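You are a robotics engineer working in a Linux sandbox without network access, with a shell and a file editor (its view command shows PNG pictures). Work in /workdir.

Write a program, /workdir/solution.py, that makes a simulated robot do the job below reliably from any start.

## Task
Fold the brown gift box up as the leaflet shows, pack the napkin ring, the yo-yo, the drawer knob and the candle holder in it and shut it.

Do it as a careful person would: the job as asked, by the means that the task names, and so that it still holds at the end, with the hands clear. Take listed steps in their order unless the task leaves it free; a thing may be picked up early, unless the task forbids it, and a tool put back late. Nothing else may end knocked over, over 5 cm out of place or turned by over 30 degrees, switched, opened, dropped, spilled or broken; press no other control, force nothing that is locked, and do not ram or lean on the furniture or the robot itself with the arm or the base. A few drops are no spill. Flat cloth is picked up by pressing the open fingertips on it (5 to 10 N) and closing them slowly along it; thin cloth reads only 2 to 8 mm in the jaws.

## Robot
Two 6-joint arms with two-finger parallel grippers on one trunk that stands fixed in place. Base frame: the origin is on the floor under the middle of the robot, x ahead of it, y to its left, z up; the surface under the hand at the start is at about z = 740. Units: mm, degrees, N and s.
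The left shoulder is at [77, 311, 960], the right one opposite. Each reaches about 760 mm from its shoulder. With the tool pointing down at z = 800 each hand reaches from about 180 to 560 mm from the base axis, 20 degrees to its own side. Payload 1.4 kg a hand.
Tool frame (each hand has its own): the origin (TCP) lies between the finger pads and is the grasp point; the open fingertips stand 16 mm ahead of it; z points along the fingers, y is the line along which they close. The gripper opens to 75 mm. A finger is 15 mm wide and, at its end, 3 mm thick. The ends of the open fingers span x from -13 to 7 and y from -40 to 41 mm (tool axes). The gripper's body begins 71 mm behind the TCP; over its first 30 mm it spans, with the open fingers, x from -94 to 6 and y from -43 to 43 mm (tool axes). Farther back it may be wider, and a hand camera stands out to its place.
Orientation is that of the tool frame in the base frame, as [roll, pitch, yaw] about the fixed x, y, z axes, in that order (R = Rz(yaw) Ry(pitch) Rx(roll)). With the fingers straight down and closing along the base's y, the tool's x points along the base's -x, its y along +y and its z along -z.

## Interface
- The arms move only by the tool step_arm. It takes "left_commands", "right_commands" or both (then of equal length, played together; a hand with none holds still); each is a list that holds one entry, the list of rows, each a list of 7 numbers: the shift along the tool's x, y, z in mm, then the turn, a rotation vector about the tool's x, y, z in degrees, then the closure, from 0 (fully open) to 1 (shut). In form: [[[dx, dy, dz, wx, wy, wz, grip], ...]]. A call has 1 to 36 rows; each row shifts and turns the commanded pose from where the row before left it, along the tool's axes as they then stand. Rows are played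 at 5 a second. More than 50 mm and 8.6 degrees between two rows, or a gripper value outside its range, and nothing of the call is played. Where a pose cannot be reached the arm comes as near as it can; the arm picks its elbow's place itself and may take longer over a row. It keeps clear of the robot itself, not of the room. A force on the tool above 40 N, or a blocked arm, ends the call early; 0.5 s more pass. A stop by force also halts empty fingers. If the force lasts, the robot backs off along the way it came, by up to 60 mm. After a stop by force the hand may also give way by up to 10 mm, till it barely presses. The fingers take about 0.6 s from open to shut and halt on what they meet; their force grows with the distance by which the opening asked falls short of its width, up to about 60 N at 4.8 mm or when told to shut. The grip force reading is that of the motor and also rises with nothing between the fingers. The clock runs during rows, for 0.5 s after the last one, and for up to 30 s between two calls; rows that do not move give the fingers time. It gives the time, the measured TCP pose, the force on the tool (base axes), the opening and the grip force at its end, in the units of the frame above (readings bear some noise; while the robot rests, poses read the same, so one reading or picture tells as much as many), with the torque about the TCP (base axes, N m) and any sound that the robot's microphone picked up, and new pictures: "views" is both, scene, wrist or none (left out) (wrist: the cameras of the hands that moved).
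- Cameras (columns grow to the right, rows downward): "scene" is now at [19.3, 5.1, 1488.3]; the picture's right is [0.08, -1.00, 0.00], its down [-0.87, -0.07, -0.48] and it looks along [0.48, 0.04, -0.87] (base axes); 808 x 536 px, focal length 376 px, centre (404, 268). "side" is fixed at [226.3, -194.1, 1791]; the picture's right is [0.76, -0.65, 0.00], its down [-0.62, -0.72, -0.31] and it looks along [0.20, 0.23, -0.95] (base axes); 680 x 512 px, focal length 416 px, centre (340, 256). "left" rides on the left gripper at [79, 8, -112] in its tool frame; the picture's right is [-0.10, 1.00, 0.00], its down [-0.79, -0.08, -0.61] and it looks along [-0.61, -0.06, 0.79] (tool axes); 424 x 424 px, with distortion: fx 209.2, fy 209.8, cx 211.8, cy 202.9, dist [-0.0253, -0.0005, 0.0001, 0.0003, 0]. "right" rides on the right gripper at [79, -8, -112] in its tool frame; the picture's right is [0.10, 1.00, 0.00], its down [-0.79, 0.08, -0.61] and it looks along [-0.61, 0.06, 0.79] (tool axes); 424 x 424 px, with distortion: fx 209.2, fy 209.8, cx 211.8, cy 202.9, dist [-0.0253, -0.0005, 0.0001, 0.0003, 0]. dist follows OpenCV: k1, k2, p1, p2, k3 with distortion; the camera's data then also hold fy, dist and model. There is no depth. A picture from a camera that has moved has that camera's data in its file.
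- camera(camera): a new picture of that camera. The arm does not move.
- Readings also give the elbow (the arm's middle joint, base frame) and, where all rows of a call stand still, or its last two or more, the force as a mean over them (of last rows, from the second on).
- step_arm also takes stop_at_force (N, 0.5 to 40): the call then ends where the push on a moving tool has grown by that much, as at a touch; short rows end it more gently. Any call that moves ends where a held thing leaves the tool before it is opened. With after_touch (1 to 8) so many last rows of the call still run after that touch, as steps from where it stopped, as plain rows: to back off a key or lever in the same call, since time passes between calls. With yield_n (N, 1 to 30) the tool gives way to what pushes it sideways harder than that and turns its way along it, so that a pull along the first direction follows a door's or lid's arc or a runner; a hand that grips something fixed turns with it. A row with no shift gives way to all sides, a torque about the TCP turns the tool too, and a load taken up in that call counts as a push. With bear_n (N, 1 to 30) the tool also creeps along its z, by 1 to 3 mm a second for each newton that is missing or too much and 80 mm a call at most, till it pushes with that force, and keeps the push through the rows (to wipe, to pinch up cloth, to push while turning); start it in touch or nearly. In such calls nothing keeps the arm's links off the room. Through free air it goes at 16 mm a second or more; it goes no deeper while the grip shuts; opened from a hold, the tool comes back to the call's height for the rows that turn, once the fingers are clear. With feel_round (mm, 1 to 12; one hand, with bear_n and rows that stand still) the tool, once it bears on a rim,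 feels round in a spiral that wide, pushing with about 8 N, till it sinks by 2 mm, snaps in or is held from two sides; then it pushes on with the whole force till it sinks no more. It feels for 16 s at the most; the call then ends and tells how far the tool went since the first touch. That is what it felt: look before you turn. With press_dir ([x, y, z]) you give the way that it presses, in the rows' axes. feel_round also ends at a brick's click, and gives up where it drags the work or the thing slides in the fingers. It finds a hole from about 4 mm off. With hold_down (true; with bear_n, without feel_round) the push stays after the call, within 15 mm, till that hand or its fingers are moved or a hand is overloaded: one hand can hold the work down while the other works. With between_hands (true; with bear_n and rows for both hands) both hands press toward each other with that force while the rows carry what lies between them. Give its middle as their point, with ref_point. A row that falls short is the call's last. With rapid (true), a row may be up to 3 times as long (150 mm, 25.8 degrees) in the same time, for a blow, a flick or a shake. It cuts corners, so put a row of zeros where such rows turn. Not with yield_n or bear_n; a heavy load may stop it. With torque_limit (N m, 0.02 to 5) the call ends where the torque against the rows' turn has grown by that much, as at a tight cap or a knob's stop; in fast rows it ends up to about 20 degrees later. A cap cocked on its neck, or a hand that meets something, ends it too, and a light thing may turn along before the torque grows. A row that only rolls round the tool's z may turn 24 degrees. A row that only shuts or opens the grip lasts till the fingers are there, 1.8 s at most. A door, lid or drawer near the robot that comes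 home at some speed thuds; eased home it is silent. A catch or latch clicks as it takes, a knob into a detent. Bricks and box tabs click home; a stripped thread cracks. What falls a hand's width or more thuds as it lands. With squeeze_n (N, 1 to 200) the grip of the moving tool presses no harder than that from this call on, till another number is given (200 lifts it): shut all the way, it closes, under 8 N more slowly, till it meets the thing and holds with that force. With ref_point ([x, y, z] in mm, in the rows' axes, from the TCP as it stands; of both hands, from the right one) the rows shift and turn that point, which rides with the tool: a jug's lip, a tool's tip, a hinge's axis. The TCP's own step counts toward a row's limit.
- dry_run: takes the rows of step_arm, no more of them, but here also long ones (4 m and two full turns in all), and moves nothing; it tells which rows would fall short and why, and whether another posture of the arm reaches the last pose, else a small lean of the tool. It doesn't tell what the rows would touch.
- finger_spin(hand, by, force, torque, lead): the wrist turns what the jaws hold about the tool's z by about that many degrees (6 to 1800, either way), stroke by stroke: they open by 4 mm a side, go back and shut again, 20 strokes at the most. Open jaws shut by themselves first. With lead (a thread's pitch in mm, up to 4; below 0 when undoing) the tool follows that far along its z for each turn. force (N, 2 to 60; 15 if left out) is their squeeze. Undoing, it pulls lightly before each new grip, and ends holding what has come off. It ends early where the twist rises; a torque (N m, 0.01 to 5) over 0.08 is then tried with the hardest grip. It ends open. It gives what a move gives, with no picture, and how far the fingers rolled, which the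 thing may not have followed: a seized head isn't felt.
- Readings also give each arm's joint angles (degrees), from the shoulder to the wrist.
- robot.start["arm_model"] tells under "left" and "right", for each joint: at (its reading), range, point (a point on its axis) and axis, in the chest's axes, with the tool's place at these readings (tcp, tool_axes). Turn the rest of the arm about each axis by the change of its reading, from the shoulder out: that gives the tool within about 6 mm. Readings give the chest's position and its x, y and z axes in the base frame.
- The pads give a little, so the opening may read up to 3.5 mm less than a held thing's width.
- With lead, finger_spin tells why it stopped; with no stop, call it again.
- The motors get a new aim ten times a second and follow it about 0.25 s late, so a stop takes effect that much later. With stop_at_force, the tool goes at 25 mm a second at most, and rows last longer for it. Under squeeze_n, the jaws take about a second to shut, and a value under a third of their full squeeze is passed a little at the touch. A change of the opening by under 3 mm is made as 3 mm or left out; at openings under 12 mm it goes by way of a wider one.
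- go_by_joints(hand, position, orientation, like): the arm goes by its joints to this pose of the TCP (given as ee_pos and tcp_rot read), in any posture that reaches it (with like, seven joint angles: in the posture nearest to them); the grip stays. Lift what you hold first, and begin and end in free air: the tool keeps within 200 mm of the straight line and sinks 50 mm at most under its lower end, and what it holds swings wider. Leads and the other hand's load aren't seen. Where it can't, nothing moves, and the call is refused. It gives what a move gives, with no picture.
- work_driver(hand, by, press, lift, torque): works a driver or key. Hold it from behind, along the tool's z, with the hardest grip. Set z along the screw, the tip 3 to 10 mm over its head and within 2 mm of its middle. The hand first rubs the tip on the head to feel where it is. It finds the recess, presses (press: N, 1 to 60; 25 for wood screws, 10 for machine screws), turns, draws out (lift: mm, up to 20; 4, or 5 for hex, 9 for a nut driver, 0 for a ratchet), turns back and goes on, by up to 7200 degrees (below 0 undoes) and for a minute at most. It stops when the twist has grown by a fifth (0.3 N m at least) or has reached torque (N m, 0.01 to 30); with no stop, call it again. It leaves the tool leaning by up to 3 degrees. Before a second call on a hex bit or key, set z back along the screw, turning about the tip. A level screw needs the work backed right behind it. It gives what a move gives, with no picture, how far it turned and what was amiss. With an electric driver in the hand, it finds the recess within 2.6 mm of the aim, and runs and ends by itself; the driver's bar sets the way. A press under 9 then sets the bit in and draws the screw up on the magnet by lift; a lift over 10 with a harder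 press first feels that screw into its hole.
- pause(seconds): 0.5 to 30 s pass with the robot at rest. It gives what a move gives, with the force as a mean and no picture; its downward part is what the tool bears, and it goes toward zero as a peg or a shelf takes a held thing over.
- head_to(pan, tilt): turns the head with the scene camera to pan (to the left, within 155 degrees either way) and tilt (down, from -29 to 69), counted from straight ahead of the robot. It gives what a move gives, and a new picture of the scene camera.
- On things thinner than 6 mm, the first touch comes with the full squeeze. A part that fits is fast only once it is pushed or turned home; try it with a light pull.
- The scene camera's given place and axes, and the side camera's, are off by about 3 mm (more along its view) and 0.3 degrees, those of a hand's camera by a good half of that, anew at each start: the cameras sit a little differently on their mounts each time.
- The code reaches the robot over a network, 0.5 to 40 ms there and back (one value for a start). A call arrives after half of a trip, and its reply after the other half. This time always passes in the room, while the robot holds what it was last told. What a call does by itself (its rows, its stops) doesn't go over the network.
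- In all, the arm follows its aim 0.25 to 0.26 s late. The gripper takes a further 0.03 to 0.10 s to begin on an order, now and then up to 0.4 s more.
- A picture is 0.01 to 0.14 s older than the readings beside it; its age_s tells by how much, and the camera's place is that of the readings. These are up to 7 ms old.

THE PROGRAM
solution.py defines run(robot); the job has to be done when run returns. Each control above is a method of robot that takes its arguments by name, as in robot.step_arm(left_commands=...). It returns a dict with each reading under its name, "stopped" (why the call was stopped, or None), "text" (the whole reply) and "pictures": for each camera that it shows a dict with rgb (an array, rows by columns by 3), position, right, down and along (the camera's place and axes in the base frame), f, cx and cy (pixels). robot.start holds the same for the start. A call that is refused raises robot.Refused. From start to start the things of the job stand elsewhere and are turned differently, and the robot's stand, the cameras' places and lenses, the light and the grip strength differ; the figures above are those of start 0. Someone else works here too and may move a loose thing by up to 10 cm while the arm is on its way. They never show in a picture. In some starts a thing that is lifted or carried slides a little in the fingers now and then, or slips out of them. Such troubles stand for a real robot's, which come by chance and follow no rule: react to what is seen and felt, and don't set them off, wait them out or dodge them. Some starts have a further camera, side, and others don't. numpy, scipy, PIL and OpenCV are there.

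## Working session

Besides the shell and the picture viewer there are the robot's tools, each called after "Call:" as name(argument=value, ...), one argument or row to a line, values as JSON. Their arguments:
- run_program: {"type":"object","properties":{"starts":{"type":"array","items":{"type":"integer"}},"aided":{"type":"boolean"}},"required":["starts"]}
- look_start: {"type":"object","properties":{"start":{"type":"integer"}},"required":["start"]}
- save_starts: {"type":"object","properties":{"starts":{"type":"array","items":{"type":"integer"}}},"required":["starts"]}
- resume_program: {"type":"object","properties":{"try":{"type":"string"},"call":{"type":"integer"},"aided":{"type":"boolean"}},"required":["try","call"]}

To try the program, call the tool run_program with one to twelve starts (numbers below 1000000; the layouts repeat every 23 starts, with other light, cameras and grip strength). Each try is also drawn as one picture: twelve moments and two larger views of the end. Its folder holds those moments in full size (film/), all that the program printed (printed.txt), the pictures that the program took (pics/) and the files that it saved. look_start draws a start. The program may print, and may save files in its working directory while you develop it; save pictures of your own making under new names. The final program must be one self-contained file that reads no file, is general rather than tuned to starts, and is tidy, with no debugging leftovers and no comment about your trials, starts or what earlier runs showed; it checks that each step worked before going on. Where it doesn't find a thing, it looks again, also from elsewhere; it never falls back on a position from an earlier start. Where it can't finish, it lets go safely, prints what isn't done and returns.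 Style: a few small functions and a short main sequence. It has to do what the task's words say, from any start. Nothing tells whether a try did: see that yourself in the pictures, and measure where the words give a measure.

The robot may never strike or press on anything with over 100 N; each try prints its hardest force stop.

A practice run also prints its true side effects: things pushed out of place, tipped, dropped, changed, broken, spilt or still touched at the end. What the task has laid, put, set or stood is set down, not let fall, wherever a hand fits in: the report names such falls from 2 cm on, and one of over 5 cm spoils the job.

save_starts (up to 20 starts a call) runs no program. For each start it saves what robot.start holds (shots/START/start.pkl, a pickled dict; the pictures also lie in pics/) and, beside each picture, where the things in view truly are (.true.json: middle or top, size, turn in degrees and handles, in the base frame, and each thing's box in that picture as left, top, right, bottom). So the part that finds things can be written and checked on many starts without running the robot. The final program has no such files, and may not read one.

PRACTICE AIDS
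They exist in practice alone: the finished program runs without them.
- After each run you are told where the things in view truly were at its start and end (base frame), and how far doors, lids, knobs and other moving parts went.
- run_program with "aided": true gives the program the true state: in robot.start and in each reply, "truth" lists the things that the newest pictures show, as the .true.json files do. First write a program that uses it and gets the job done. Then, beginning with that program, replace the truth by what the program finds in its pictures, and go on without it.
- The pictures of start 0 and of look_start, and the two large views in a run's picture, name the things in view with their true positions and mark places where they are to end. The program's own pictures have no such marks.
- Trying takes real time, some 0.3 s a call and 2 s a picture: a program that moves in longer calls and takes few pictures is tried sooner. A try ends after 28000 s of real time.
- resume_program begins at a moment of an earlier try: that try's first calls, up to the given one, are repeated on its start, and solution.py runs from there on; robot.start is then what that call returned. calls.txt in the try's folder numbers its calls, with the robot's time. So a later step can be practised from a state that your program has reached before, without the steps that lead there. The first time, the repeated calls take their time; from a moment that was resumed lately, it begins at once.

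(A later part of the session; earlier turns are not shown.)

```bash
cd /workdir && cat fin.sh && wc -l src/*.py && cat src/c_task.py
```

```text
#!/bin/bash
cd /workdir; cat src/[a-d]_*.py > solution.py; python3 -m py_compile solution.py
  367 src/a_core.py
  340 src/b_eye.py
  546 src/c_task.py
   20 src/d_run.py
   45 src/y_job.py
  114 src/z_dev.py
 1432 total


# ---------------------------------------------------------------- the job

FOLDING_POSE, ROLLING_POSE = Frame(373, -97, -96), Frame(455, -115, -103)
WING_POSE, PACKING_POSE = Frame(310, -60, -86), Frame(340, -5, -180)
PARKING = {"left": [(x, y) for y in (285, 380) for x in (430, 350, 270)], "right": [(x, -445) for x in (430, 350, 510, 270)]}
PLACES = {"napkin ring": (11, -17, -54), "yo-yo": (46, 26, 46), "drawer knob": (-44, -21, -62), "candle holder": (-24, 26, -56)}
GRIPS = [(0, 0), (0, 30), (0, -30), *((tilt, 0) for tilt in (10, 20, -10, -20, 30, 40))]  # the tool's lean and turn
LOCKED = {"front wall": 89, "wall top": 85, "inner wall": 94, "left side": 89, "right side": 89,
          "left front ear": 90, "right front ear": 90}
WALL, HALF_WIDTH, HALF_DEPTH = 45, 91.5, 61.5
FINGER = np.array([(x, y, -up) for up, back, half in ((0, 6, 2.5), (8, 13, 4.2), (16, 20, 6), (24, 27, 9), (32, 34, 12))
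                   for x in (6, -back) for y in (half, -half)])  # the shut fingers, from their tip


def xz(v, y=0):
    return np.array([v[0], y, v[1]])


def under(angle, tilt, length, depth=12):
    """Where, out and up from its hinge, a shut fingertip holds a flap at an angle."""
    face = 103 - tilt
    if angle < face:
        return length * cs(angle) + 1.5 * cs(angle - 90) - depth * cs(face) + 2.5 * cs(face - 90) + (0, 1.5)
    return (length - depth) * cs(angle) + 4 * cs(angle - 90) + (0, 1.5)


def in_the_way(place):
    """Whether a place is on the strip of the table that the folding needs."""
    return -420 < place[1] < 240


def grasp(place, height, R, gap=0):
    """The way that has the middle of the jaws at a height over a place."""
    return Way(place + height * Z, R, gap, tip=np.zeros(3))


def fingertip(gap, side=1):
    return np.array([0, side * gap / 2, 16])


class Job(Scene):
    def attempt(self, action, expected=()):
        """Do something, get clear if it goes wrong, and look at what came of it. Passes on the action's result."""
        result = None
        try:
            result = action()
        except Failed as trouble:
            print("Trouble:", trouble)
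            self.hands.recover()
        self.look(expected)
        return result

    def fold(self, pose, action, expected):
        """Work hinges, with the box near a pose, till they are seen to rest near the expected angles."""
        for _ in range(4):
            self.bring(pose, 30)
            self.attempt(action, expected)
            if all(self.folds[name] > angle - 9 for name, angle in expected.items()):
                return
        if any(self.folds[name] < 0.7 * angle for name, angle in expected.items()):
            raise Failed(f"the {' and '.join(expected)} would not fold")

    def bring(self, pose, slack=12):
        """Clear the table round a pose and move the box there."""
        for _ in range(12):
            strays = [name for name, place in self.last_seen.items() if in_the_way(place)]
            if strays:
                self.attempt(partial(self.clear_away, strays[0]))
            elif np.linalg.norm(pose.origin - self.box.origin) < slack and abs(wrap(pose.yaw - self.box.yaw)) < slack / 3:
                return
            else:
                tray = min(self.folds["left side"], self.folds["right side"]) > 45
                self.attempt(partial(self.carry if tray else self.slide, pose))
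        raise Failed("the box could not be brought where the hands can work it")

    def angle(self, side):
        return np.clip(self.folds[side], 65, 92)

    def calibrate(self):
        """Let each hand's camera see the flat blank, to learn where the hand truly is."""
        for hand, arm in self.hands.arm.items():
            for _ in range(3):
                box, views = self.box, list(arm.views)
                centre = Frame(*np.clip(box.origin[:2], (390, -150), (410, 80)), -90).side(hand)
                for at, R in (((90, -80, 140), tool(-100, -30, 15)), ((100, -70, 90), tool(-70, 0, 25)),
                              ((100, 60, 100), tool(-60, 0, 40)), ((60, -20, 100), tool(-10, -90, 20))):
                    self.hands.move(hand, [centre.way(at, R)])
                    refine(arm, self.picture(hand), box)
                self.look()
                if len(arm.views) > len(views) and np.linalg.norm(self.box.origin - box.origin) < 3:
                    break
                arm.views = views

    def hold(self, hand, way, force=16):
        """Press the card down with the shut fingertips."""
        self.hands.travel(hand, way._replace(at=way.at + 20 * Z))
        self.hands.touch(hand, way, force)

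    def slide(self, goal):
        """Slide and turn the flat blank toward a pose, under a fingertip of each hand."""
        start, shift, ways = self.box.origin, goal.origin - self.box.origin, {}
        turn = np.clip((goal.yaw - self.box.yaw + 135) % 360 - 135, -50, 50)
        for hand, s in SIDE.items():
            points = [start + u * shift + rot(Z, (u - 0.5) * turn) @ (0, 112 * s, 3) for u in np.linspace(0, 1, 31)]

            def plan(R):
                return [Way(b, R, 0, 6.5 * (b - a) / np.linalg.norm(b - a) - 10 * Z) for a, b in zip(points, points[1:])]

            R = self.hands.arm[hand].choose(lambda R: plan(R)[1::7], [tool(180 - s * aside, 110 * s, tilt)
                                                                      for aside in (0, 60, 120) for tilt in (20, 32, 45)])
            self.hold(hand, Way(points[0], R), 10)
            ways[hand] = plan(R)
        self.hands.play({hand: each[:1] for hand, each in ways.items()}, 12, 0)
        self.hands.play(ways, 12)
        self.hands.steer({hand: each[-1:] for hand, each in ways.items()})

    def crease_side(self, hand):
        """Start a side's fold: one hand holds it down while the other lifts the blank by its far edge."""
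        lifter, hands = OTHER[hand], self.hands
        self.hold(hand, self.box.side(hand).way((114, 0, 3), tool(-90, 0, 25)))
        hinge, span = self.box.side(lifter).sub(-HALF_WIDTH, 0), 2 * HALF_WIDTH + WALL

        def way(at, push=(0, 0)):
            return hinge.way(xz(at), tool(-90, 0, 12), 30, xz(push), fingertip(30, -1))

        def arc(angles):
            return [way((span - 3) * cs(a), -6 * cs(a)) for a in angles]

        hands.travel(lifter, way((span + 14, 20)))
        hands.touch(lifter, way((span + 12, 0)), 6)
        hands.move(lifter, [way((span, 0), (-10, -6)), way((span - 2, 0), (-8, -3))], 4)
        hands.move(lifter, arc(range(0, 46, 5)), 8)
        hands.move(lifter, arc(range(45, 9, -5)) + [way((span - 3) * cs(8), (-2, 0)), way((span + 25, 25))], 12)

    def sweep(self, hand, hinge, R, length, start, top, dip=0):
        """Fold a flap over to an angle with the finger that is under it, and ease it back.

        The finger dips so much deeper while the flap stands upright, where it would slip off most easily."""
        def arc(angle, force):
            depth = 12 + np.interp(angle, (27, 55, 115, 150), (0, dip, dip, 0))
            return hinge.way(xz(under(angle, 42, length, depth)), R, 0, xz(force * cs(max(angle, 42) + 90)))

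        force = self.hands.crank(hand, arc, start, top)
        back = [arc(a, force * max(a - top + 50, 0) / 50) for a in range(top, 70, -10)]
        self.hands.move(hand, [*back, hinge.way((length, 0, 55), R)], 8)

    def fold_side(self, hand):
        self.hold(OTHER[hand], self.box.side(OTHER[hand]).way((10, 0, 3), tool(-90, 0, 25)))
        hinge, R = self.box.side(hand).sub(HALF_WIDTH, 0), tool(-90, 0, 40)
        self.hands.travel(hand, hinge.way((69, 0, 15), R))
        self.hands.move(hand, [hinge.way((x, 0, 2), R) for x in (57, 41)], 10)
        self.sweep(hand, hinge, R, WALL, 20, 152)

    def fold_ears(self, hand):
        self.hold(OTHER[hand], self.box.side(OTHER[hand]).way((25, -5, 3), tool(-90, 0, 9)))
        frame, lean = self.box.side(hand), rot(Y, 93 - self.angle(hand + " side"))
        if self.folds[hand + " back ear"] < 78:
            self.push_ear(hand, frame, lean, tool(-90, -90, 6))
        if self.folds[hand + " front ear"] < 78:
            self.push_ear(hand, frame.sub(0, 0, 0, -1), lean, tool(-15, -90, 8))

    def push_ear(self, hand, frame, lean, upright):
        """Push an ear round with a finger, low at first so that the side does not give way instead."""
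        def way(angle, off=0, lift=0):
            turn, share = lean @ rot(Z, angle), np.clip(angle / 95, 0, 1) ** 2
            R, height, ahead = rot(Y, 37 - 12 * share) @ upright, 11 + 18 * share, -turn @ X
            hull = FINGER @ R.T
            off += 1.5 + (hull[hull @ lean @ Z < 46 - height] @ ahead).max()
            at = (HALF_WIDTH, 58.2, 1.5 + lift) + turn @ (off, 42 - 4 * share, height)
            return frame.way(at, R, 0, np.clip(angle / 30, 0, 2.5) * ahead * (lift == 0))

        self.hands.travel(hand, way(-25, 8, 4))
        self.hands.move(hand, [way(a) for a in range(-20, 161, 10)], 6)
        self.hands.move(hand, [way(a, 2, 1) for a in range(160, 105, -18)] + [way(106, 4, 50)], 12)

    def pinch(self, hand, way, gap=36):
        """Take hold of a standing wall."""
        self.hands.travel(hand, way._replace(at=way.at - 50 * way.R[:, 2], gap=gap))
        self.hands.hover(hand, way._replace(gap=gap), 15)
        self.hands.move(hand, [way], wait=5)

    def side_grip(self, wall, y, lean):
        """The point and the tool's axes for pinching a side that stands at an angle, leant toward the front."""
        return xz((HALF_WIDTH, 1.5) + max(16, 14 + abs(lean) / 7) * cs(wall), y), rot(Y, 90 - wall) @ tool(-90, -90, lean)

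    def hold_side(self, hand):
        """Pinch a side, set it upright and press the tray down by it."""
        frame = self.box.side(hand)
        self.pinch(hand, frame.way(*self.side_grip(self.angle(hand + " side"), 15, 9)))
        self.hands.move(hand, [frame.way(*self.side_grip(91, 15, 9), 0, -14 * Z)], 5)

    def nudge_side(self, hand):
        """Push a side upright, so that its ears come down level."""
        out, against = (self.box.side(hand).way((x, -30, 33), tool(-90, -50, 35), 0, -push * X)
                        for x, push in ((122, 0), (93, 2)))
        self.hands.travel(hand, out)
        self.hands.move(hand, [against, against, out], 6)

    def by_a_side(self, plan, leans):
        """Pinch a side with whichever hand and lean reach best, and go along plan(side, lean)."""
        def strain(option):
            ways = plan(*option[1:])
            return self.hands.arm[option[0]].strain([backed(ways[0], 50), *ways])

        options = [(hand, side, lean) for lean in leans for side in ("right", "left") for hand in (side, OTHER[side])]
        hand, *grip = min(options, key=strain)
        ways = plan(*grip)
        self.pinch(hand, ways[0])
        self.hands.move(hand, ways, 6)
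        self.hands.let_go(hand)

    def crease_end(self, end):
        """Start the fold of the front or back wall by tipping the tray onto it."""
        pivot = np.array([0, end * HALF_DEPTH, 0])

        def plan(side, lean):
            at, R = self.side_grip(self.angle(side + " side"), end * 25, lean)
            return [self.box.side(side).way(pivot + rot(X, -end * a) @ (at - pivot), rot(X, -end * a) @ R, 0,
                                            -min(a / 3, 7) * Z) for a in (*range(0, 56, 7), *range(56, -1, -7))]

        self.by_a_side(plan, (40, 30, 20, 10) if end > 0 else (-22, -10, 0))

    def carry(self, place):
        """Slide the tray to a place."""
        start = self.box
        shift, turn = (place.origin - start.origin)[:2], wrap(place.yaw - start.yaw)

        def plan(side, lean):
            grip = self.side_grip(self.angle(side + " side"), 0, lean)
            return [Frame(*(start.origin[:2] + u * shift), start.yaw + u * turn).side(side).way(*grip, 0, -2 * (u > 0) * Z)
                    for u in np.linspace(0, 1, 9)]

        self.by_a_side(plan, (9, 20, 0, -10))

    def at_front(self, at, tilt, gap=0, push=(0, 0), finger=-1):
        """The left hand's inner (-1) or outer fingertip, so far out and up from the front wall's hinge."""
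        hinge = self.box.side("left").sub(55, -HALF_DEPTH, -90)
        return hinge.way(xz(at), rot(X, -22) @ tool(90, 0, tilt), gap, xz(push), fingertip(gap, finger))

    def curl_front(self):
        """Raise the front wall by the inner wall, and roll that over the ears."""
        def behind(wall, roll, force):
            tilt = np.interp(wall + roll, (70, 105, 150), (28, 10, 0))
            at = WALL * cs(wall) + 7 * cs(wall + min(0.8 * roll, 90)) + under(wall + roll, tilt, 44, 13)
            return self.at_front(at, tilt, np.clip((roll - 55) * 1.6, 0, 52), force * cs(wall + roll + 90))

        self.hands.travel("left", self.at_front((112, 12), 28))
        self.hands.move("left", [self.at_front((80, 12), 28)], 10)
        self.hands.move("left", [behind(a, a / 6, a / 30) for a in range(25, 91, 5)], 6)
        self.folds.update({"wall top": 55, "inner wall": 50})
        self.hands.move("left", [behind(90, a, 5.5) for a in range(15, 146, 5)], 5)

    def curl_again(self):
        """Take a curled front wall between the fingers: one sets it upright, the other turns the inner wall down."""
        def astride(wall, height, tilt, gap):
            push = 3 * cs(wall + 90) + (0, (gap - 75) / 10)
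            return self.at_front(height * cs(wall) + 1.5 * cs(wall - 90) + (0, 1.5), tilt, gap, push, 1)

        wall = np.clip(self.folds["front wall"], 30, 90)
        self.hands.travel("left", self.at_front((WALL * cs(wall)[0] + 16, 22), 40, 75, finger=1))
        self.hands.move("left", [astride(a, 34, 40, 75) for a in np.linspace(wall, 92, 8)], 6)
        self.hands.move("left", [astride(92, 36 - 22 * u, 35 - 35 * u, 60 - 34 * u) for u in np.linspace(0, 1, 9)], 5)

    def roll_front(self):
        """Roll the front wall over the ears, pinch it double as low as the fingers go and press the tabs home."""
        hands, low = self.hands, self.at_front((-21, 10), 0, 26, (0, -1))
        self.hold_side("right")
        self.nudge_side("left")
        if self.folds["wall top"]:
            self.curl_again()
        else:
            self.curl_front()
        if hands.arm["left"].error() @ self.box.R @ Y < -14:
            raise Failed("the inner wall is caught on an ear")
        hands.steer({"left": [low]})
        hands.move("left", [low])
        hands.let_go("right")
        hands.move("left", [self.at_front((-8, 10), 0, 8, (0, -1))], wait=6)
        self.press_tabs("left", "right")

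    def press_tabs(self, hand, presser):
        """Bear on the wall's top while the hand that pinches it works the tabs over their slots."""
        hands, arm = self.hands, self.hands.arm[hand]
        pinch = Way(arm.point(), arm.way.R)
        hands.move(hand, [pinch._replace(gap=8)])
        hands.bear(presser, self.box.side(presser).way((55, self.box.local(arm.point())[1] + 3, 50), tool(-90, 0, 25)), 18)
        for gap in (8, 5, 0, 8, 0):
            hands.move(hand, [pinch._replace(gap=gap)] * 6 + [pinch._replace(gap=16)], wait=4)
            if "click" in hands.heard:
                self.folds.update(LOCKED)
                break
        hands.let_go(hand, 70)

    def fold_flap(self, hand, hinge, press, lean, top, dip):
        """Fold a flap of the raised lid right over: the lid is pressed down till the flap lands on a finger."""
        hands, R = self.hands, rot(Y, 44) @ tool(-90, -90, lean)
        hands.travel(hand, hinge.way((62, 0, 16), R), 100)
        hands.touch(hand, hinge.way((62, 0, 2), R), 5)
        hands.move(hand, [hinge.way((x, 0, z), R) for x, z in ((62, 12), (50, 10), (26, 9), (26, 4))], 10)
        hands.travel(OTHER[hand], press._replace(at=press.at + 55 * Z), 100)
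        hands.move(OTHER[hand], [press._replace(push=-4 * Z)], 6, wait=0)
        hands.touch(OTHER[hand], press, 16)
        self.sweep(hand, hinge, R, 37, 27, top, dip)
        hands.withdraw(hand, 100)
        hands.rise(OTHER[hand], 100)

    def fold_wing(self, hand):
        press = self.box.side(OTHER[hand]).way((10, 155, 3), tool(-80, -35, 28))
        self.fold_flap(hand, self.box.side(hand).sub(87, 168), press, 18, 185, 6)

    def fold_lid_flap(self):
        press = self.box.way((0, 150, 3), tool(0, -90, 30))
        self.fold_flap("right", self.box.sub(0, 220, 90), press, 0, 94, 2)

    def nudge_back_ears(self):
        """Push the back ears in: one that stands out jams the back wall."""
        for s in (-1, 1):
            out, against = (self.box.way((56 * s, y, 33), tool(90, 90, 15), 0, -push * Y) for y, push in ((84, 0), (54, 1)))
            self.hands.travel("right", out, 90)
            self.hands.move("right", [against, against, out], 6)

    def raise_lid_again(self):
        """A lid that has been shut before folds too soon: push the back wall upright, then stroke on up the lid."""
        hinge, R = self.box.sub(15, HALF_DEPTH, 90), tool(-90, 0, 40)
        self.hands.travel("right", hinge.way((85, 0, 12), R), 130)
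        self.hands.move("right", [hinge.way((45, 0, 8), R)], 10)
        self.hands.crank("right", lambda a, force: hinge.way(xz(under(a, 42, WALL)), R, 0, xz(force * cs(a + 90))), 27, 92)
        self.hands.move("right", [hinge.way(xz((2, WALL + 3) + u * cs(147)), tool(-90, 0, 40 - 0.3 * u), 0, (-4, 0, -u / 30))
                                  for u in range(0, 60, 8)], 5)

    def raise_lid(self):
        """Lift the lid from behind, the back wall first, till it leans over the box."""
        hinge = self.box.sub(15, HALF_DEPTH, 90)

        def behind(wall, lid):
            tilt, depth = np.interp(wall + lid, (90, 150), (40, 16)), np.interp(wall + lid, (75, 125), (22, 56))
            at = WALL * cs(wall) + under(wall + lid, tilt, 113.5, depth)
            return hinge.way(xz(at), tool(-90, 0, tilt), 0, xz(depth / 20 * cs(wall + lid + 90)))

        self.nudge_back_ears()
        self.hands.travel("right", hinge.way((185, 0, 14), tool(-90, 0, 40)), 130)
        self.hands.move("right", [hinge.way((165, 0, 12), tool(-90, 0, 40))], 10)
        self.hands.move("right", [behind(a, a / 5) for a in range(20, 91, 5)], 10)
        self.hands.move("right", [behind(90, a) for a in range(20, 61, 5)], 5)

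    def on_lid(self, lid, span, push=(0, 0)):
        """One fingertip is on the lid's middle, the other is so far ahead along it and so deep under its face."""
        gap, at = np.hypot(*span), (1, WALL + 1.5) + 62 * cs(lid + 90) + 4 * cs(lid)
        R = tool(-90, 0, 90 - lid - azimuth(span)) @ rot(Y, -10 * ramp(span[1], 0, 20))  # clear of the other hand
        return self.box.sub(15, HALF_DEPTH, 90).way(xz(at), R, gap, xz(push), fingertip(gap, -1))

    def tuck_flap(self):
        """Hook the leading finger over the lid's flap, fold that under while the lid is high, and lead it in."""
        def hooked(lid, flap):
            lever, push = np.interp(lid, (55, 70), (30, 26)), (flap - 52) / 10 * cs(lid - 77) + (0, -1)
            return self.on_lid(lid, (51.5, 1.5) + lever * cs(flap) + 1.5 * cs(flap - 90), push)

        hands = self.hands
        ways = [hooked(55, a) for a in (52, 64, 76, 88, 98)] + [hooked(a, 104) for a in (58, 64, 69, 73)]
        unhook = [self.on_lid(73 + 7 * u, (48 + 26 * u, 26 - 20 * u), (0, -2 - 2 * u)) for u in np.linspace(0, 1, 6)]
        hands.move("right", [self.on_lid(55, gap * cs(10), (-1, -1)) for gap in range(15, 73, 8)], 5)
        for lift in (0, 6, 12):
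            hands.steer({"right": [way._replace(at=way.at + lift * Z) for way in ways]}, 4)
            if hands.arm["right"].error()[2] < 7:
                return hands.move("right", unhook, 4)
        hands.rise("right", 190)
        raise Failed("the lid's flap catches on the front wall")

    def shut(self):
        """Tuck the lid's flap in, unless it is in already, while the left hand holds the box; then press the lid home."""
        hands, anchor = self.hands, self.box.way((-30, -54, 50), tool(0, -85, 68))
        if self.folds["lid"] < 70:
            hands.bear("left", anchor, 20)
            if self.folds["lid"] < 20:
                self.raise_lid()
            else:
                self.raise_lid_again()
            self.tuck_flap()
            hands.move("left", [anchor, anchor._replace(at=self.box.at(-30, -95, 58))], 8)
        else:
            hands.travel("right", self.on_lid(70, (74, -10)), 130)
        hands.steer({"right": [self.on_lid(a, (74, -10), (0, -3)) for a in (86, 92)]})
        hands.rise("right", 100)

    def sight(self, hand, place, R):
        """Where exactly the hand's camera shows the thing that should be at a place on the table."""
        self.hands.travel(hand, grasp(np.maximum(place, (255, -np.inf, 0)), 75, R, 75), 100)
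        seen = ThingView(self.picture(hand), place[:2] - 150, place[:2] + 150).on_table(self.box, self.folds, 6)
        for each in seen.values():
            if np.linalg.norm(each - place) < 25:
                return each
        raise Failed("a thing is no longer where it was")

    def pick(self, hand, place, R):
        hands = self.hands
        hands.hover(hand, grasp(place, 52, R, 75), 20)
        hands.hover(hand, grasp(place, 22, R, 75), 15)
        hands.move(hand, [grasp(place, 22, R)], wait=5, squeeze_n=30)
        if not 15 < hands.arm[hand].width < 60:
            raise Failed("the jaws missed a thing")

    def put(self, hand, place, R, height):
        """Set the held thing down from a height, and go back up."""
        hands = self.hands
        hands.hover(hand, grasp(place, height, R), 20)
        hands.hover(hand, grasp(place, 52, R), 10)
        hands.hover(hand, grasp(place, 25, R), 10)
        hands.move(hand, [grasp(place, 21, R)._replace(push=-2 * Z)], 5)
        hands.move(hand, [grasp(place, 21, R), grasp(place, 21, R, hands.arm[hand].width + 12)], wait=4, squeeze_n=200)
        hands.rise(hand, height)

    def move_thing(self, hand, start, R, route, goal, R_goal, height):
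        """Carry a thing low along a route, then at a height to its goal; after a mishap, put it back if still held."""
        self.pick(hand, start, R)
        try:
            route = [grasp(start, 64, R), *(grasp(place, 64, R_goal) for place in route)]
            self.hands.move(hand, [*route, grasp(route[-1].at, height - 64, route[-1].R)], 25, wait=0)
            self.put(hand, goal, R_goal, height)
        except Failed:
            if self.hands.arm[hand].holding:
                self.hands.rise(hand, 120)
                self.put(hand, start, R, 120)
            raise

    def park(self, name):
        """Move a thing out of the way of the folding, to where its hand can take it from straight above."""
        start = self.things[name]
        hand = "left" if start[1] > self.box.origin[1] else "right"
        spots = [np.r_[spot, TABLE] for spot in PARKING[hand]]
        spots = [spot for spot in spots if self.table.vacancy(spot) == max(map(self.table.vacancy, spots))]

        def lean(place, tilt, turn):
            heading = azimuth((60, 300 * SIDE[hand]) - place[:2]) if tilt > 0 else 180 - SIDE[hand] * turn
            return tool(heading, heading, tilt)

        def plan(option):
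            return [grasp(place, z, lean(place, *option[1:])) for place in (start, option[0]) for z in (22, 64, 100)]

        goal, *grip = self.hands.arm[hand].choose(plan, [(spot, *grip) for grip in GRIPS for spot in spots])
        height = 64 if self.folds["left side"] < 45 else 115
        R = lean(start, *grip)
        self.move_thing(hand, self.sight(hand, start, R), R, [], goal, lean(goal, *grip), height)

    def clear_away(self, name):
        del self.last_seen[name]
        if in_the_way(self.find(name)):
            self.park(name)

    def pack(self, name):
        """Put a thing in its place in the box, going round the open lid. Tells whether it went there."""
        start, (x, y, heading) = self.find(name), PLACES[name]
        hand = "left" if start[1] > self.box.origin[1] else "right"
        arm, R_goal = self.hands.arm[hand], self.box.R @ tool(heading)

        def plan(R):
            return [grasp(start, z, R) for z in (22, 100)]

        R = arm.choose(plan, [tool(180 - SIDE[hand] * turn) for turn in (0, 30, -30, 60)])
        if arm.strain(plan(R)) > 6:
            self.park(name)
            return False
        route = [(x, -125)] if hand == "left" else [(-150, min(self.box.local(start)[1], 330)), (-140, 80)]
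        route = [self.box.at(*each) for each in route]
        self.move_thing(hand, self.sight(hand, start, R), R, route, self.box.at(x, y, 3), R_goal, 87)
        return True

    def repack(self, name, found):
        """Move a thing that has fallen into the box to its place there."""
        (x, y, heading), names = PLACES[name], list(PLACES)
        packed = [PLACES[each][:2] for each in names[:names.index(name)]]

        def clearance(turn):
            tips = found + np.outer((-42, 42), cs(turn + 90))
            return min([((HALF_WIDTH, HALF_DEPTH) - abs(np.r_[tips, tips - 32 * cs(turn)])).min(),
                        *(np.linalg.norm(tips - other, axis=1).min() - 24 for other in packed)])

        turn = max(range(-90, 91, 10), key=clearance)
        hand, start, R = "left" if turn < 0 else "right", self.box.at(*found, 3), self.box.R @ tool(turn)
        self.hands.travel(hand, grasp(start, 87, R, 75), 110)
        self.move_thing(hand, start, R, [], self.box.at(x, y, 3), self.box.R @ tool(heading), 87)
        return True

    # ------------------------------------------------------------ the leaflet's steps

    def lay_out(self):
        self.hands.robot.head_to(pan=GAZES[-1][0], tilt=GAZES[-1][1])
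        self.look()
        self.calibrate()
        for name in PLACES:
            self.find(name)
        self.bring(FOLDING_POSE)
        self.calibrate()

    def raise_sides(self):
        for hand in SIDE:
            self.fold(FOLDING_POSE, partial(self.crease_side, hand), {f"{hand} side": 14})
        for hand in SIDE:
            self.fold(FOLDING_POSE, partial(self.fold_side, hand), {f"{hand} side": 78})

    def turn_ears_in(self):
        for hand in SIDE:
            self.fold(FOLDING_POSE, partial(self.fold_ears, hand),
                      {f"{hand} side": 64, f"{hand} back ear": 87, f"{hand} front ear": 87})
        self.fold(FOLDING_POSE, partial(self.crease_end, 1), {"back wall": 19})

    def lock_front(self):
        self.bring(ROLLING_POSE)
        self.fold(ROLLING_POSE, partial(self.crease_end, -1), {"front wall": 22})
        self.hands.heard = ""
        for _ in range(4):
            self.bring(ROLLING_POSE, 30)
            self.attempt(self.roll_front, {"front wall": 89})
            if "click" in self.hands.heard and self.folds["front wall"] > 65:
                self.folds.update(LOCKED)
                self.loose -= set(LOCKED)
                return
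        raise Failed("the inner wall's tabs would not lock")

    def fold_lid(self):
        self.bring(WING_POSE)
        for hand in SIDE:
            self.fold(WING_POSE, partial(self.fold_wing, hand), {f"{hand} wing": 96})
        self.bring(PACKING_POSE)
        self.fold(PACKING_POSE, self.fold_lid_flap, {"flap": 54})

    def pack_things(self):
        for name, place in PLACES.items():
            before, found = self.edges_inside(), None
            for _ in range(6):
                put = self.attempt(partial(self.pack, name) if found is None else partial(self.repack, name, found))
                found = self.newcomer(before) if put or name not in self.things else None
                if found is not None and np.linalg.norm(found - place[:2]) < (25 if put else 10):
                    break
            if found is None:
                raise Failed(f"the {name} could not be packed")
        self.last_seen.clear()

    def shut_lid(self):
        for _ in range(4):
            self.attempt(self.shut, {"back wall": 88, "lid": 92})
            if self.folds["back wall"] + self.folds["lid"] > 173:
                return
            self.bring(PACKING_POSE, 45)
        raise Failed("the lid would not stay shut")
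```

```bash
cd /workdir && cat src/a_core.py && cat src/d_run.py
```

```text
"""Fold a mailer box from its flat blank, pack four things in it and shut it.

Millimetres, degrees and newtons throughout. The box's own frame has its origin under the
middle of the floor, y toward the lid and z up.
"""
import re
from collections import namedtuple
from contextlib import suppress
from functools import lru_cache, partial

import cv2
import numpy as np
from scipy.ndimage import median_filter
from scipy.optimize import least_squares, linear_sum_assignment
from scipy.spatial.transform import Rotation


class Failed(Exception):
    """A step did not work and could not be put right."""


# ---------------------------------------------------------------- geometry

TABLE = 740.0
X, Y, Z = np.eye(3)
SIDE = {"left": 1, "right": -1}
OTHER = {"left": "right", "right": "left"}


def cs(angle):
    return np.array([np.cos(np.radians(angle)), np.sin(np.radians(angle))])


def azimuth(v):
    return np.degrees(np.arctan2(v[1], v[0]))


def wrap(angle):
    return (angle + 180) % 360 - 180


def rot(axis, angle):
    (x, y, z), (c, s) = axis, cs(angle)
    return c * np.eye(3) + s * np.array([[0, -z, y], [z, 0, -x], [-y, x, 0]]) + (1 - c) * np.outer(axis, axis)


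def rotvec(R):
    return Rotation.from_matrix(R).as_rotvec(degrees=True)


def matrix(v):
    return Rotation.from_rotvec(v, degrees=True).as_matrix()


def tool(heading, toward=0, tilt=0):
    """The tool pointing down with its camera toward one azimuth, then leant toward another."""
    return rot(np.r_[cs(toward + 90), 0], tilt) @ rot(Z, heading) @ np.diag([1.0, -1, -1])


TIP = np.array([0, 0, 16.0])

# The point `tip` of the tool is at `at`, the jaws are `gap` apart and the tool exerts `push`.
Way = namedtuple("Way", "at R gap push tip", defaults=(0, np.zeros(3), TIP))


def backed(way, distance):
    return way._replace(at=way.at - distance * way.R[:, 2])


class Frame:
    """A frame on the table; a mirrored one turns the right hand's moves into the left hand's."""

    def __init__(self, x, y, yaw, mirror=1):
        self.origin, self.yaw, self.mirror = np.array([x, y, TABLE]), yaw, mirror
        self.R = rot(Z, yaw) * (1, mirror, 1)

    def at(self, x, y, z=0):
        return self.origin + self.R @ (x, y, z)

    def local(self, point):
        return (point - self.origin) @ self.R

    def sub(self, x, y, yaw=0, mirror=1):
        return Frame(*self.at(x, y)[:2], self.yaw + self.mirror * yaw, self.mirror * mirror)

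    def side(self, hand):
        """This frame, with its x toward the given hand."""
        return self if hand == "right" else self.sub(0, 0, 180, -1)

    def way(self, at, R, gap=0, push=(0, 0, 0), tip=TIP):
        flip = (1, self.mirror, 1)
        return Way(self.at(*at), self.R @ R * flip, gap, self.R @ push, np.multiply(tip, flip))


# ---------------------------------------------------------------- the arms

JOINT_RANGE = np.array([[-148, -88, 14, -88, 2, -118], [173, 118, 175, 88, 178, 118]])
STIFFNESS = np.array([80, 80, 80, 17, 15, 15.0])  # N m / rad
FRICTION = np.array([0.3, 1.2, 0.95, 0.55, 0.7, 0.58])  # how far a joint trails its aim
BACKLASH = np.array([0.25, 0.1, 0, 0.25, 0.2, 0.35])
FLEX = 0.12  # share of a joint's yielding that its reading does not show
HULL = np.array([(88, 0, -120, 30), (-84, 48, -61, 32), (-84, -48, -61, 32), (-19, 28, -47, 55), (-19, -28, -47, 55),
                 (-45, 0, -160, 50), (0, 0, 0, 42)])  # balls round the gripper
BODY = (147, 850)  # the robot's base lies behind this x and below this z


def forward(hand, q):
    s = SIDE[hand]
    R = rot(Z, -s * q[0])
    p = np.array([60, 300 * s, 960]) + R @ (20, 0, 0)
    for bend, link in ((q[1], (0, 0, 264)), (q[2] - 90, (245, 0, 60)), (q[3], (74, 0, 0))):
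        R = R @ rot(Y, bend)
        p = p + R @ link
    R = R @ rot(Z, s * (q[4] - 90)) @ rot(X, -s * q[5])
    return p + R @ (166.3, 0, -44), R @ rot(Y, 90)


def inverse(hand, p, R):
    s = SIDE[hand]
    wrist = p - R @ (44, 0, 166.3) - (60, 300 * s, 960)
    L = rot(Z, -azimuth(wrist)) @ R
    swing, pitch = np.degrees(np.arcsin(L[1, 2])), azimuth((L[0, 2], -L[2, 2]))
    M = (rot(Y, pitch) @ rot(Z, swing)).T @ L
    reach = np.array([np.hypot(*wrist[:2]) - 20, wrist[2]]) - 74 * cs(-pitch)
    a, b, c = 264, np.hypot(245, 60), np.hypot(*reach)
    shoulder, elbow = np.degrees(np.arccos(np.clip(
        [(a * a + c * c - b * b) / (2 * a * c), (a * a + b * b - c * c) / (2 * a * b)], -1, 1)))
    q2, q3 = 90 - azimuth(reach) - shoulder, 180 + azimuth((245, 60)) - elbow
    return np.array([-s * azimuth(wrist), q2, q3, pitch + 90 - q2 - q3, 90 + s * swing,
                     -s * azimuth((-M[2, 0], M[1, 0]))])


def sag(q):
    """How far the joints bend under the arm's weight beyond what they read."""
    upper, fore, wrist = cs(q[1])[1], cs(q[1] + q[2] - 103.8)[0], cs(q[1] + q[2] + q[3] - 90)[0]
    return np.array([0, 0.5 * upper + 0.35 * fore + 0.1 * wrist, 0.3 * fore + 0.09 * wrist, 0.7 * wrist, 0, 0])


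def yielding(hand, q, way):
    """How far each joint's aim must lead for the tool to exert way.push."""
    if not way.push.any():
        return np.zeros(6)
    points = np.array([p + R @ way.tip for p, R in (forward(hand, q + d) for d in np.eye(7, 6) * 0.01)])
    return np.degrees((points[:6] - points[6]) @ way.push / 1000 / np.radians(0.01) / STIFFNESS)


class Arm:
    """Turns true poses of one tool into rows that allow for the joints' offsets, friction and softness."""

    def __init__(self, hand, reading):
        self.hand, self.offset, self.shift, self.views = hand, np.zeros(6), np.zeros(3), []
        self.sense = np.zeros(6)
        self.read(reading)
        self.restart(self.width)

    def read(self, reading):
        R = Rotation.from_euler("xyz", reading[self.hand + "_tcp_rot"], degrees=True).as_matrix()
        self.q = inverse(self.hand, np.array(reading[self.hand + "_ee_pos"]), R)
        self.width = reading[self.hand + "_gripper_width"]
        self.holding = self.width > 15 and reading[self.hand + "_finger_force"] > 5

    def restart(self, gap):
        """Go on from where the arm is read, which is now its aim."""
        self.aim, self.lead = self.q, np.zeros(6)
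        self.settle()
        self.way = Way(self.point(), self.pose()[1], gap)

    def bent(self):
        """The true joint angles, but for their offsets."""
        return self.q + sag(self.q) - BACKLASH * self.sense - FLEX * self.lead

    def pose(self):
        p, R = forward(self.hand, self.bent() + self.offset)
        return p + self.shift, R

    def point(self, tip=TIP):
        p, R = self.pose()
        return p + R @ tip

    def error(self):
        return self.point(self.way.tip) - self.way.at

    def joints(self, way):
        q = inverse(self.hand, way.at - way.R @ way.tip - self.shift, way.R) - self.offset
        return q - sag(q)

    def strain(self, ways):
        """How far, in degrees and halves of a millimetre, the worst of the ways intrudes on the margins of the arm's limits."""
        worst = 0
        for way in ways:
            q = self.joints(way)
            for q in (q, q + yielding(self.hand, q, way)):
                p, R = forward(self.hand, q)
                body = np.hypot(*np.maximum((p + HULL[:, :3] @ R.T)[:, ::2] - BODY, 0).T) - HULL[:, 3]
                room = np.r_[q - JOINT_RANGE[0] - (0, 0, 8, 0, 0, 0), JOINT_RANGE[1] - q, body / 2]
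                worst = max(worst, np.linalg.norm(np.maximum(10 - room, 0)))
        return worst

    def choose(self, plan, options):
        """The first option whose ways plan(option) are well within reach, else the one that comes nearest."""
        return min(options, key=lambda option: self.strain(plan(option)))

    def settle(self):
        """Let the next move begin from where the freely hanging arm has come to rest."""
        self.goal = self.q - BACKLASH * self.sense

    def rows(self, way):
        q = self.joints(way)
        self.sense = np.clip(self.sense + (q - self.goal) / 0.15, -1, 1)
        self.goal, self.way, self.lead = q, way, yielding(self.hand, q, way)
        p0, R0 = forward(self.hand, self.aim)
        q = q + (1 + FLEX) * self.lead + (FRICTION + BACKLASH) * self.sense
        self.aim = np.clip(q, JOINT_RANGE[0] + 1, JOINT_RANGE[1] - 1)
        p1, R1 = forward(self.hand, self.aim)
        shift, turn = p1 - p0, rotvec(R0.T @ R1)
        n = int(max(np.linalg.norm(shift) / 49, np.linalg.norm(turn) / 8.4)) + 1
        grip = float(np.clip(1 - way.gap / 75, 0, 1))
        return [[*map(float, shift @ R0 @ matrix(turn * k / n) / n), *map(float, turn / n), grip] for k in range(n)]

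    def steps(self, ways, speed):
        """The ways cut into steps of one row each."""
        last, out = self.way, []
        for way in ways:
            start, turn = last.at + last.R @ (way.tip - last.tip), rotvec(last.R.T @ way.R)
            n = int(max(np.linalg.norm(way.at - start) / speed, np.linalg.norm(turn) / min(speed / 2.5, 7),
                        np.linalg.norm(way.push - last.push) / 3)) + 1
            out += [Way(start + (way.at - start) * u, last.R @ matrix(turn * u), way.gap,
                        last.push + (way.push - last.push) * u, way.tip) for u in np.arange(1, n + 1) / n]
            last = way
        return out


class Hands:
    """Moves the two arms along ways."""

    def __init__(self, robot):
        self.robot, self.arm = robot, {hand: Arm(hand, robot.start) for hand in SIDE}
        self.heard, self.lost = "", set()

    def read(self, reply):
        self.heard += reply["text"]
        for arm in self.arm.values():
            arm.read(reply)

    def play(self, ways, speed=35, wait=2, **limits):
        """Take one hand or both along their ways, at so many millimetres a row."""
        steps = {hand: self.arm[hand].steps(ways[hand], speed) for hand in ways}
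        rows = {hand: [row for step in steps[hand] for row in self.arm[hand].rows(step)] for hand in ways}
        count = max(map(len, rows.values())) + wait
        for each in rows.values():
            each += [[0] * 6 + each[-1][6:]] * (count - len(each))
        for k in range(0, count, 36):
            reply = self.robot.step_arm(**{hand + "_commands": [rows[hand][k:k + 36]] for hand in rows}, **limits)
            self.read(reply)
            if reply["stopped"] or "out of reach" in reply["text"]:
                goals = {hand: self.arm[hand].way for hand in (SIDE if reply["stopped"] else ways)}
                for hand, goal in goals.items():
                    self.arm[hand].restart(goal.gap)
                    self.lost.add(hand)
                emptied = re.search(r"row (\d+) \((\w+) hand\): the held thing left", reply["text"])
                if not emptied or goals[emptied[2]].gap == 0:
                    raise Failed("an arm was stopped")
                done = k + int(emptied[1]) - 1  # the open jaws only brushed the card
                return self.play({hand: steps.get(hand, [])[done:] + [goals[hand]] for hand in goals}, speed, wait, **limits)

    def move(self, hand, ways, speed=35, wait=2, **limits):
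        self.play({hand: ways}, speed, wait, **limits)

    def hover(self, hand, way, speed=35):
        """Go to a way in free air, exactly."""
        arm = self.arm[hand]
        self.move(hand, [way], speed)
        if np.linalg.norm(arm.error()) > 2:
            arm.settle()
            self.move(hand, [way])

    def touch(self, hand, way, force):
        """Come down on a surface and press on it; this tells the tool's true height."""
        arm, pressing = self.arm[hand], way._replace(push=-force * Z)
        self.move(hand, [way._replace(at=way.at - 2 * Z), pressing._replace(at=way.at - 2 * Z)], 4)
        error = way.at[2] - arm.point(way.tip)[2]
        if abs(error) > 12:
            raise Failed(f"the {hand} hand did not come down where it should")
        arm.shift[2] += error
        arm.way, arm.goal = pressing, arm.joints(way)

    def crank(self, hand, path, start, end):
        """Follow path(angle, force) round a hinge, just ahead of the finger and as hard as it takes to keep up."""
        arm, aims, force, inward = self.arm[hand], [start], 3, np.zeros(3)
        points = {angle: path(angle, 0).at for angle in range(start, end + 1)}
        while len(aims) < 45 and aims.count(end) < 3 and aims.count(aims[-1]) < 12:
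            tip = arm.point()
            reached = min(points, key=lambda angle: np.linalg.norm(points[angle] - tip))
            force = np.clip(force + 0.11 * (aims[-1] - reached), 1, 12)
            inward = 0.7 * inward + 0.25 * (points[reached] - tip)
            aims.append(np.clip(reached + 9, aims[-1], end))
            way = path(aims[-1], force)
            self.move(hand, [way._replace(push=way.push + inward)], 3, wait=1)
        return force

    def steer(self, ways, most=8):
        """Follow the ways against a load, adding to their push whatever it takes to stay on them."""
        extra = {hand: np.zeros(3) for hand in ways}
        for step in zip(*ways.values()):
            for _ in range(4):
                self.play({hand: [way._replace(push=way.push + extra[hand])] for hand, way in zip(ways, step)}, 5, 1)
                for hand in ways:
                    extra[hand] -= 0.18 * self.arm[hand].error()
                    extra[hand] *= most / max(np.linalg.norm(extra[hand]), most)
                if all(np.linalg.norm(self.arm[hand].error()) < 3 for hand in ways):
                    break

    def bear(self, hand, way, force):
        """Set a fingertip down on a narrow place and press on it."""
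        self.travel(hand, way._replace(at=way.at + 20 * Z), 100)
        self.steer({hand: [way._replace(at=way.at + 6 * Z), way._replace(push=-6 * Z)]})
        self.move(hand, [way._replace(push=-force * Z)])

    def rise(self, hand, height=75):
        """Stop pushing and go straight up to a height above the table."""
        arm = self.arm[hand]
        free = arm.way._replace(push=np.zeros(3))
        if free.at[2] < TABLE + height - 1 or arm.way.push.any():
            self.move(hand, [free, free._replace(at=np.r_[free.at[:2], max(TABLE + height, free.at[2])])], 15)

    def travel(self, hand, way, height=75):
        """Go up, over to above the way, and down to it."""
        self.rise(hand, height)
        if way.at[2] < TABLE + height:
            self.move(hand, [way._replace(at=np.r_[way.at[:2], TABLE + height])], wait=0)
        self.hover(hand, way, 20)

    def let_go(self, hand, gap=30):
        """Stop pushing, open the jaws and draw them back along the fingers."""
        way = self.arm[hand].way._replace(push=np.zeros(3))
        self.move(hand, [way] * 5 + [way._replace(gap=gap)] * 4 + [backed(way._replace(gap=gap), 50)], 15, squeeze_n=200)

    def withdraw(self, hand, height=75):
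        """Leave the work to the other hand and the cameras."""
        arm = self.arm[hand]
        away = Way(np.array([310, 420 * SIDE[hand], TABLE + 180]), tool(180), arm.way.gap)
        if np.linalg.norm(arm.way.at - away.at) > 1:
            self.rise(hand, height)
            self.move(hand, [away])
        if hand in self.lost:
            p, R = forward(hand, arm.aim)
            self.read(self.robot.go_by_joints(hand=hand, position=p.tolist(),
                                              orientation=Rotation.from_matrix(R).as_euler("xyz", degrees=True).tolist()))
            self.lost.remove(hand)

    def clear(self):
        """Take both hands away, the one that holds the card last."""
        for hand in sorted(SIDE, key=lambda hand: self.arm[hand].way.push.any()):
            self.withdraw(hand)

    def recover(self):
        """After a mishap: let go of whatever is held, back off and take the hands away."""
        for _ in range(4):
            with suppress(Failed):
                for hand, arm in self.arm.items():
                    if arm.point()[2] < TABLE + 100:
                        self.let_go(hand, 70 if arm.way.gap else np.clip(arm.width + 12, 15, 75))
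                return self.clear()
            for hand, arm in self.arm.items():
                with suppress(Failed):  # the robot's base may be in the way
                    self.move(hand, [arm.way._replace(at=arm.way.at + (25, 0, 35))])
        raise Failed("the hands cannot get clear")


def run(robot):
    job = Job(Hands(robot))
    steps = {"laying the blank out": job.lay_out,
             "raising the sides": job.raise_sides,
             "turning the ears in": job.turn_ears_in,
             "locking the front wall": job.lock_front,
             "folding the lid's wings and flap": job.fold_lid,
             "packing the things": job.pack_things,
             "shutting the lid": job.shut_lid}
    for done, step in enumerate(steps.values()):
        try:
            step()
        except (Failed, robot.Refused) as trouble:
            with suppress(Failed, robot.Refused):
                job.hands.recover()
            print(f"Stopped: {trouble}. Not done: {', '.join(list(steps)[done:])}.")
            return
    print("The box is folded, packed and shut.")
```

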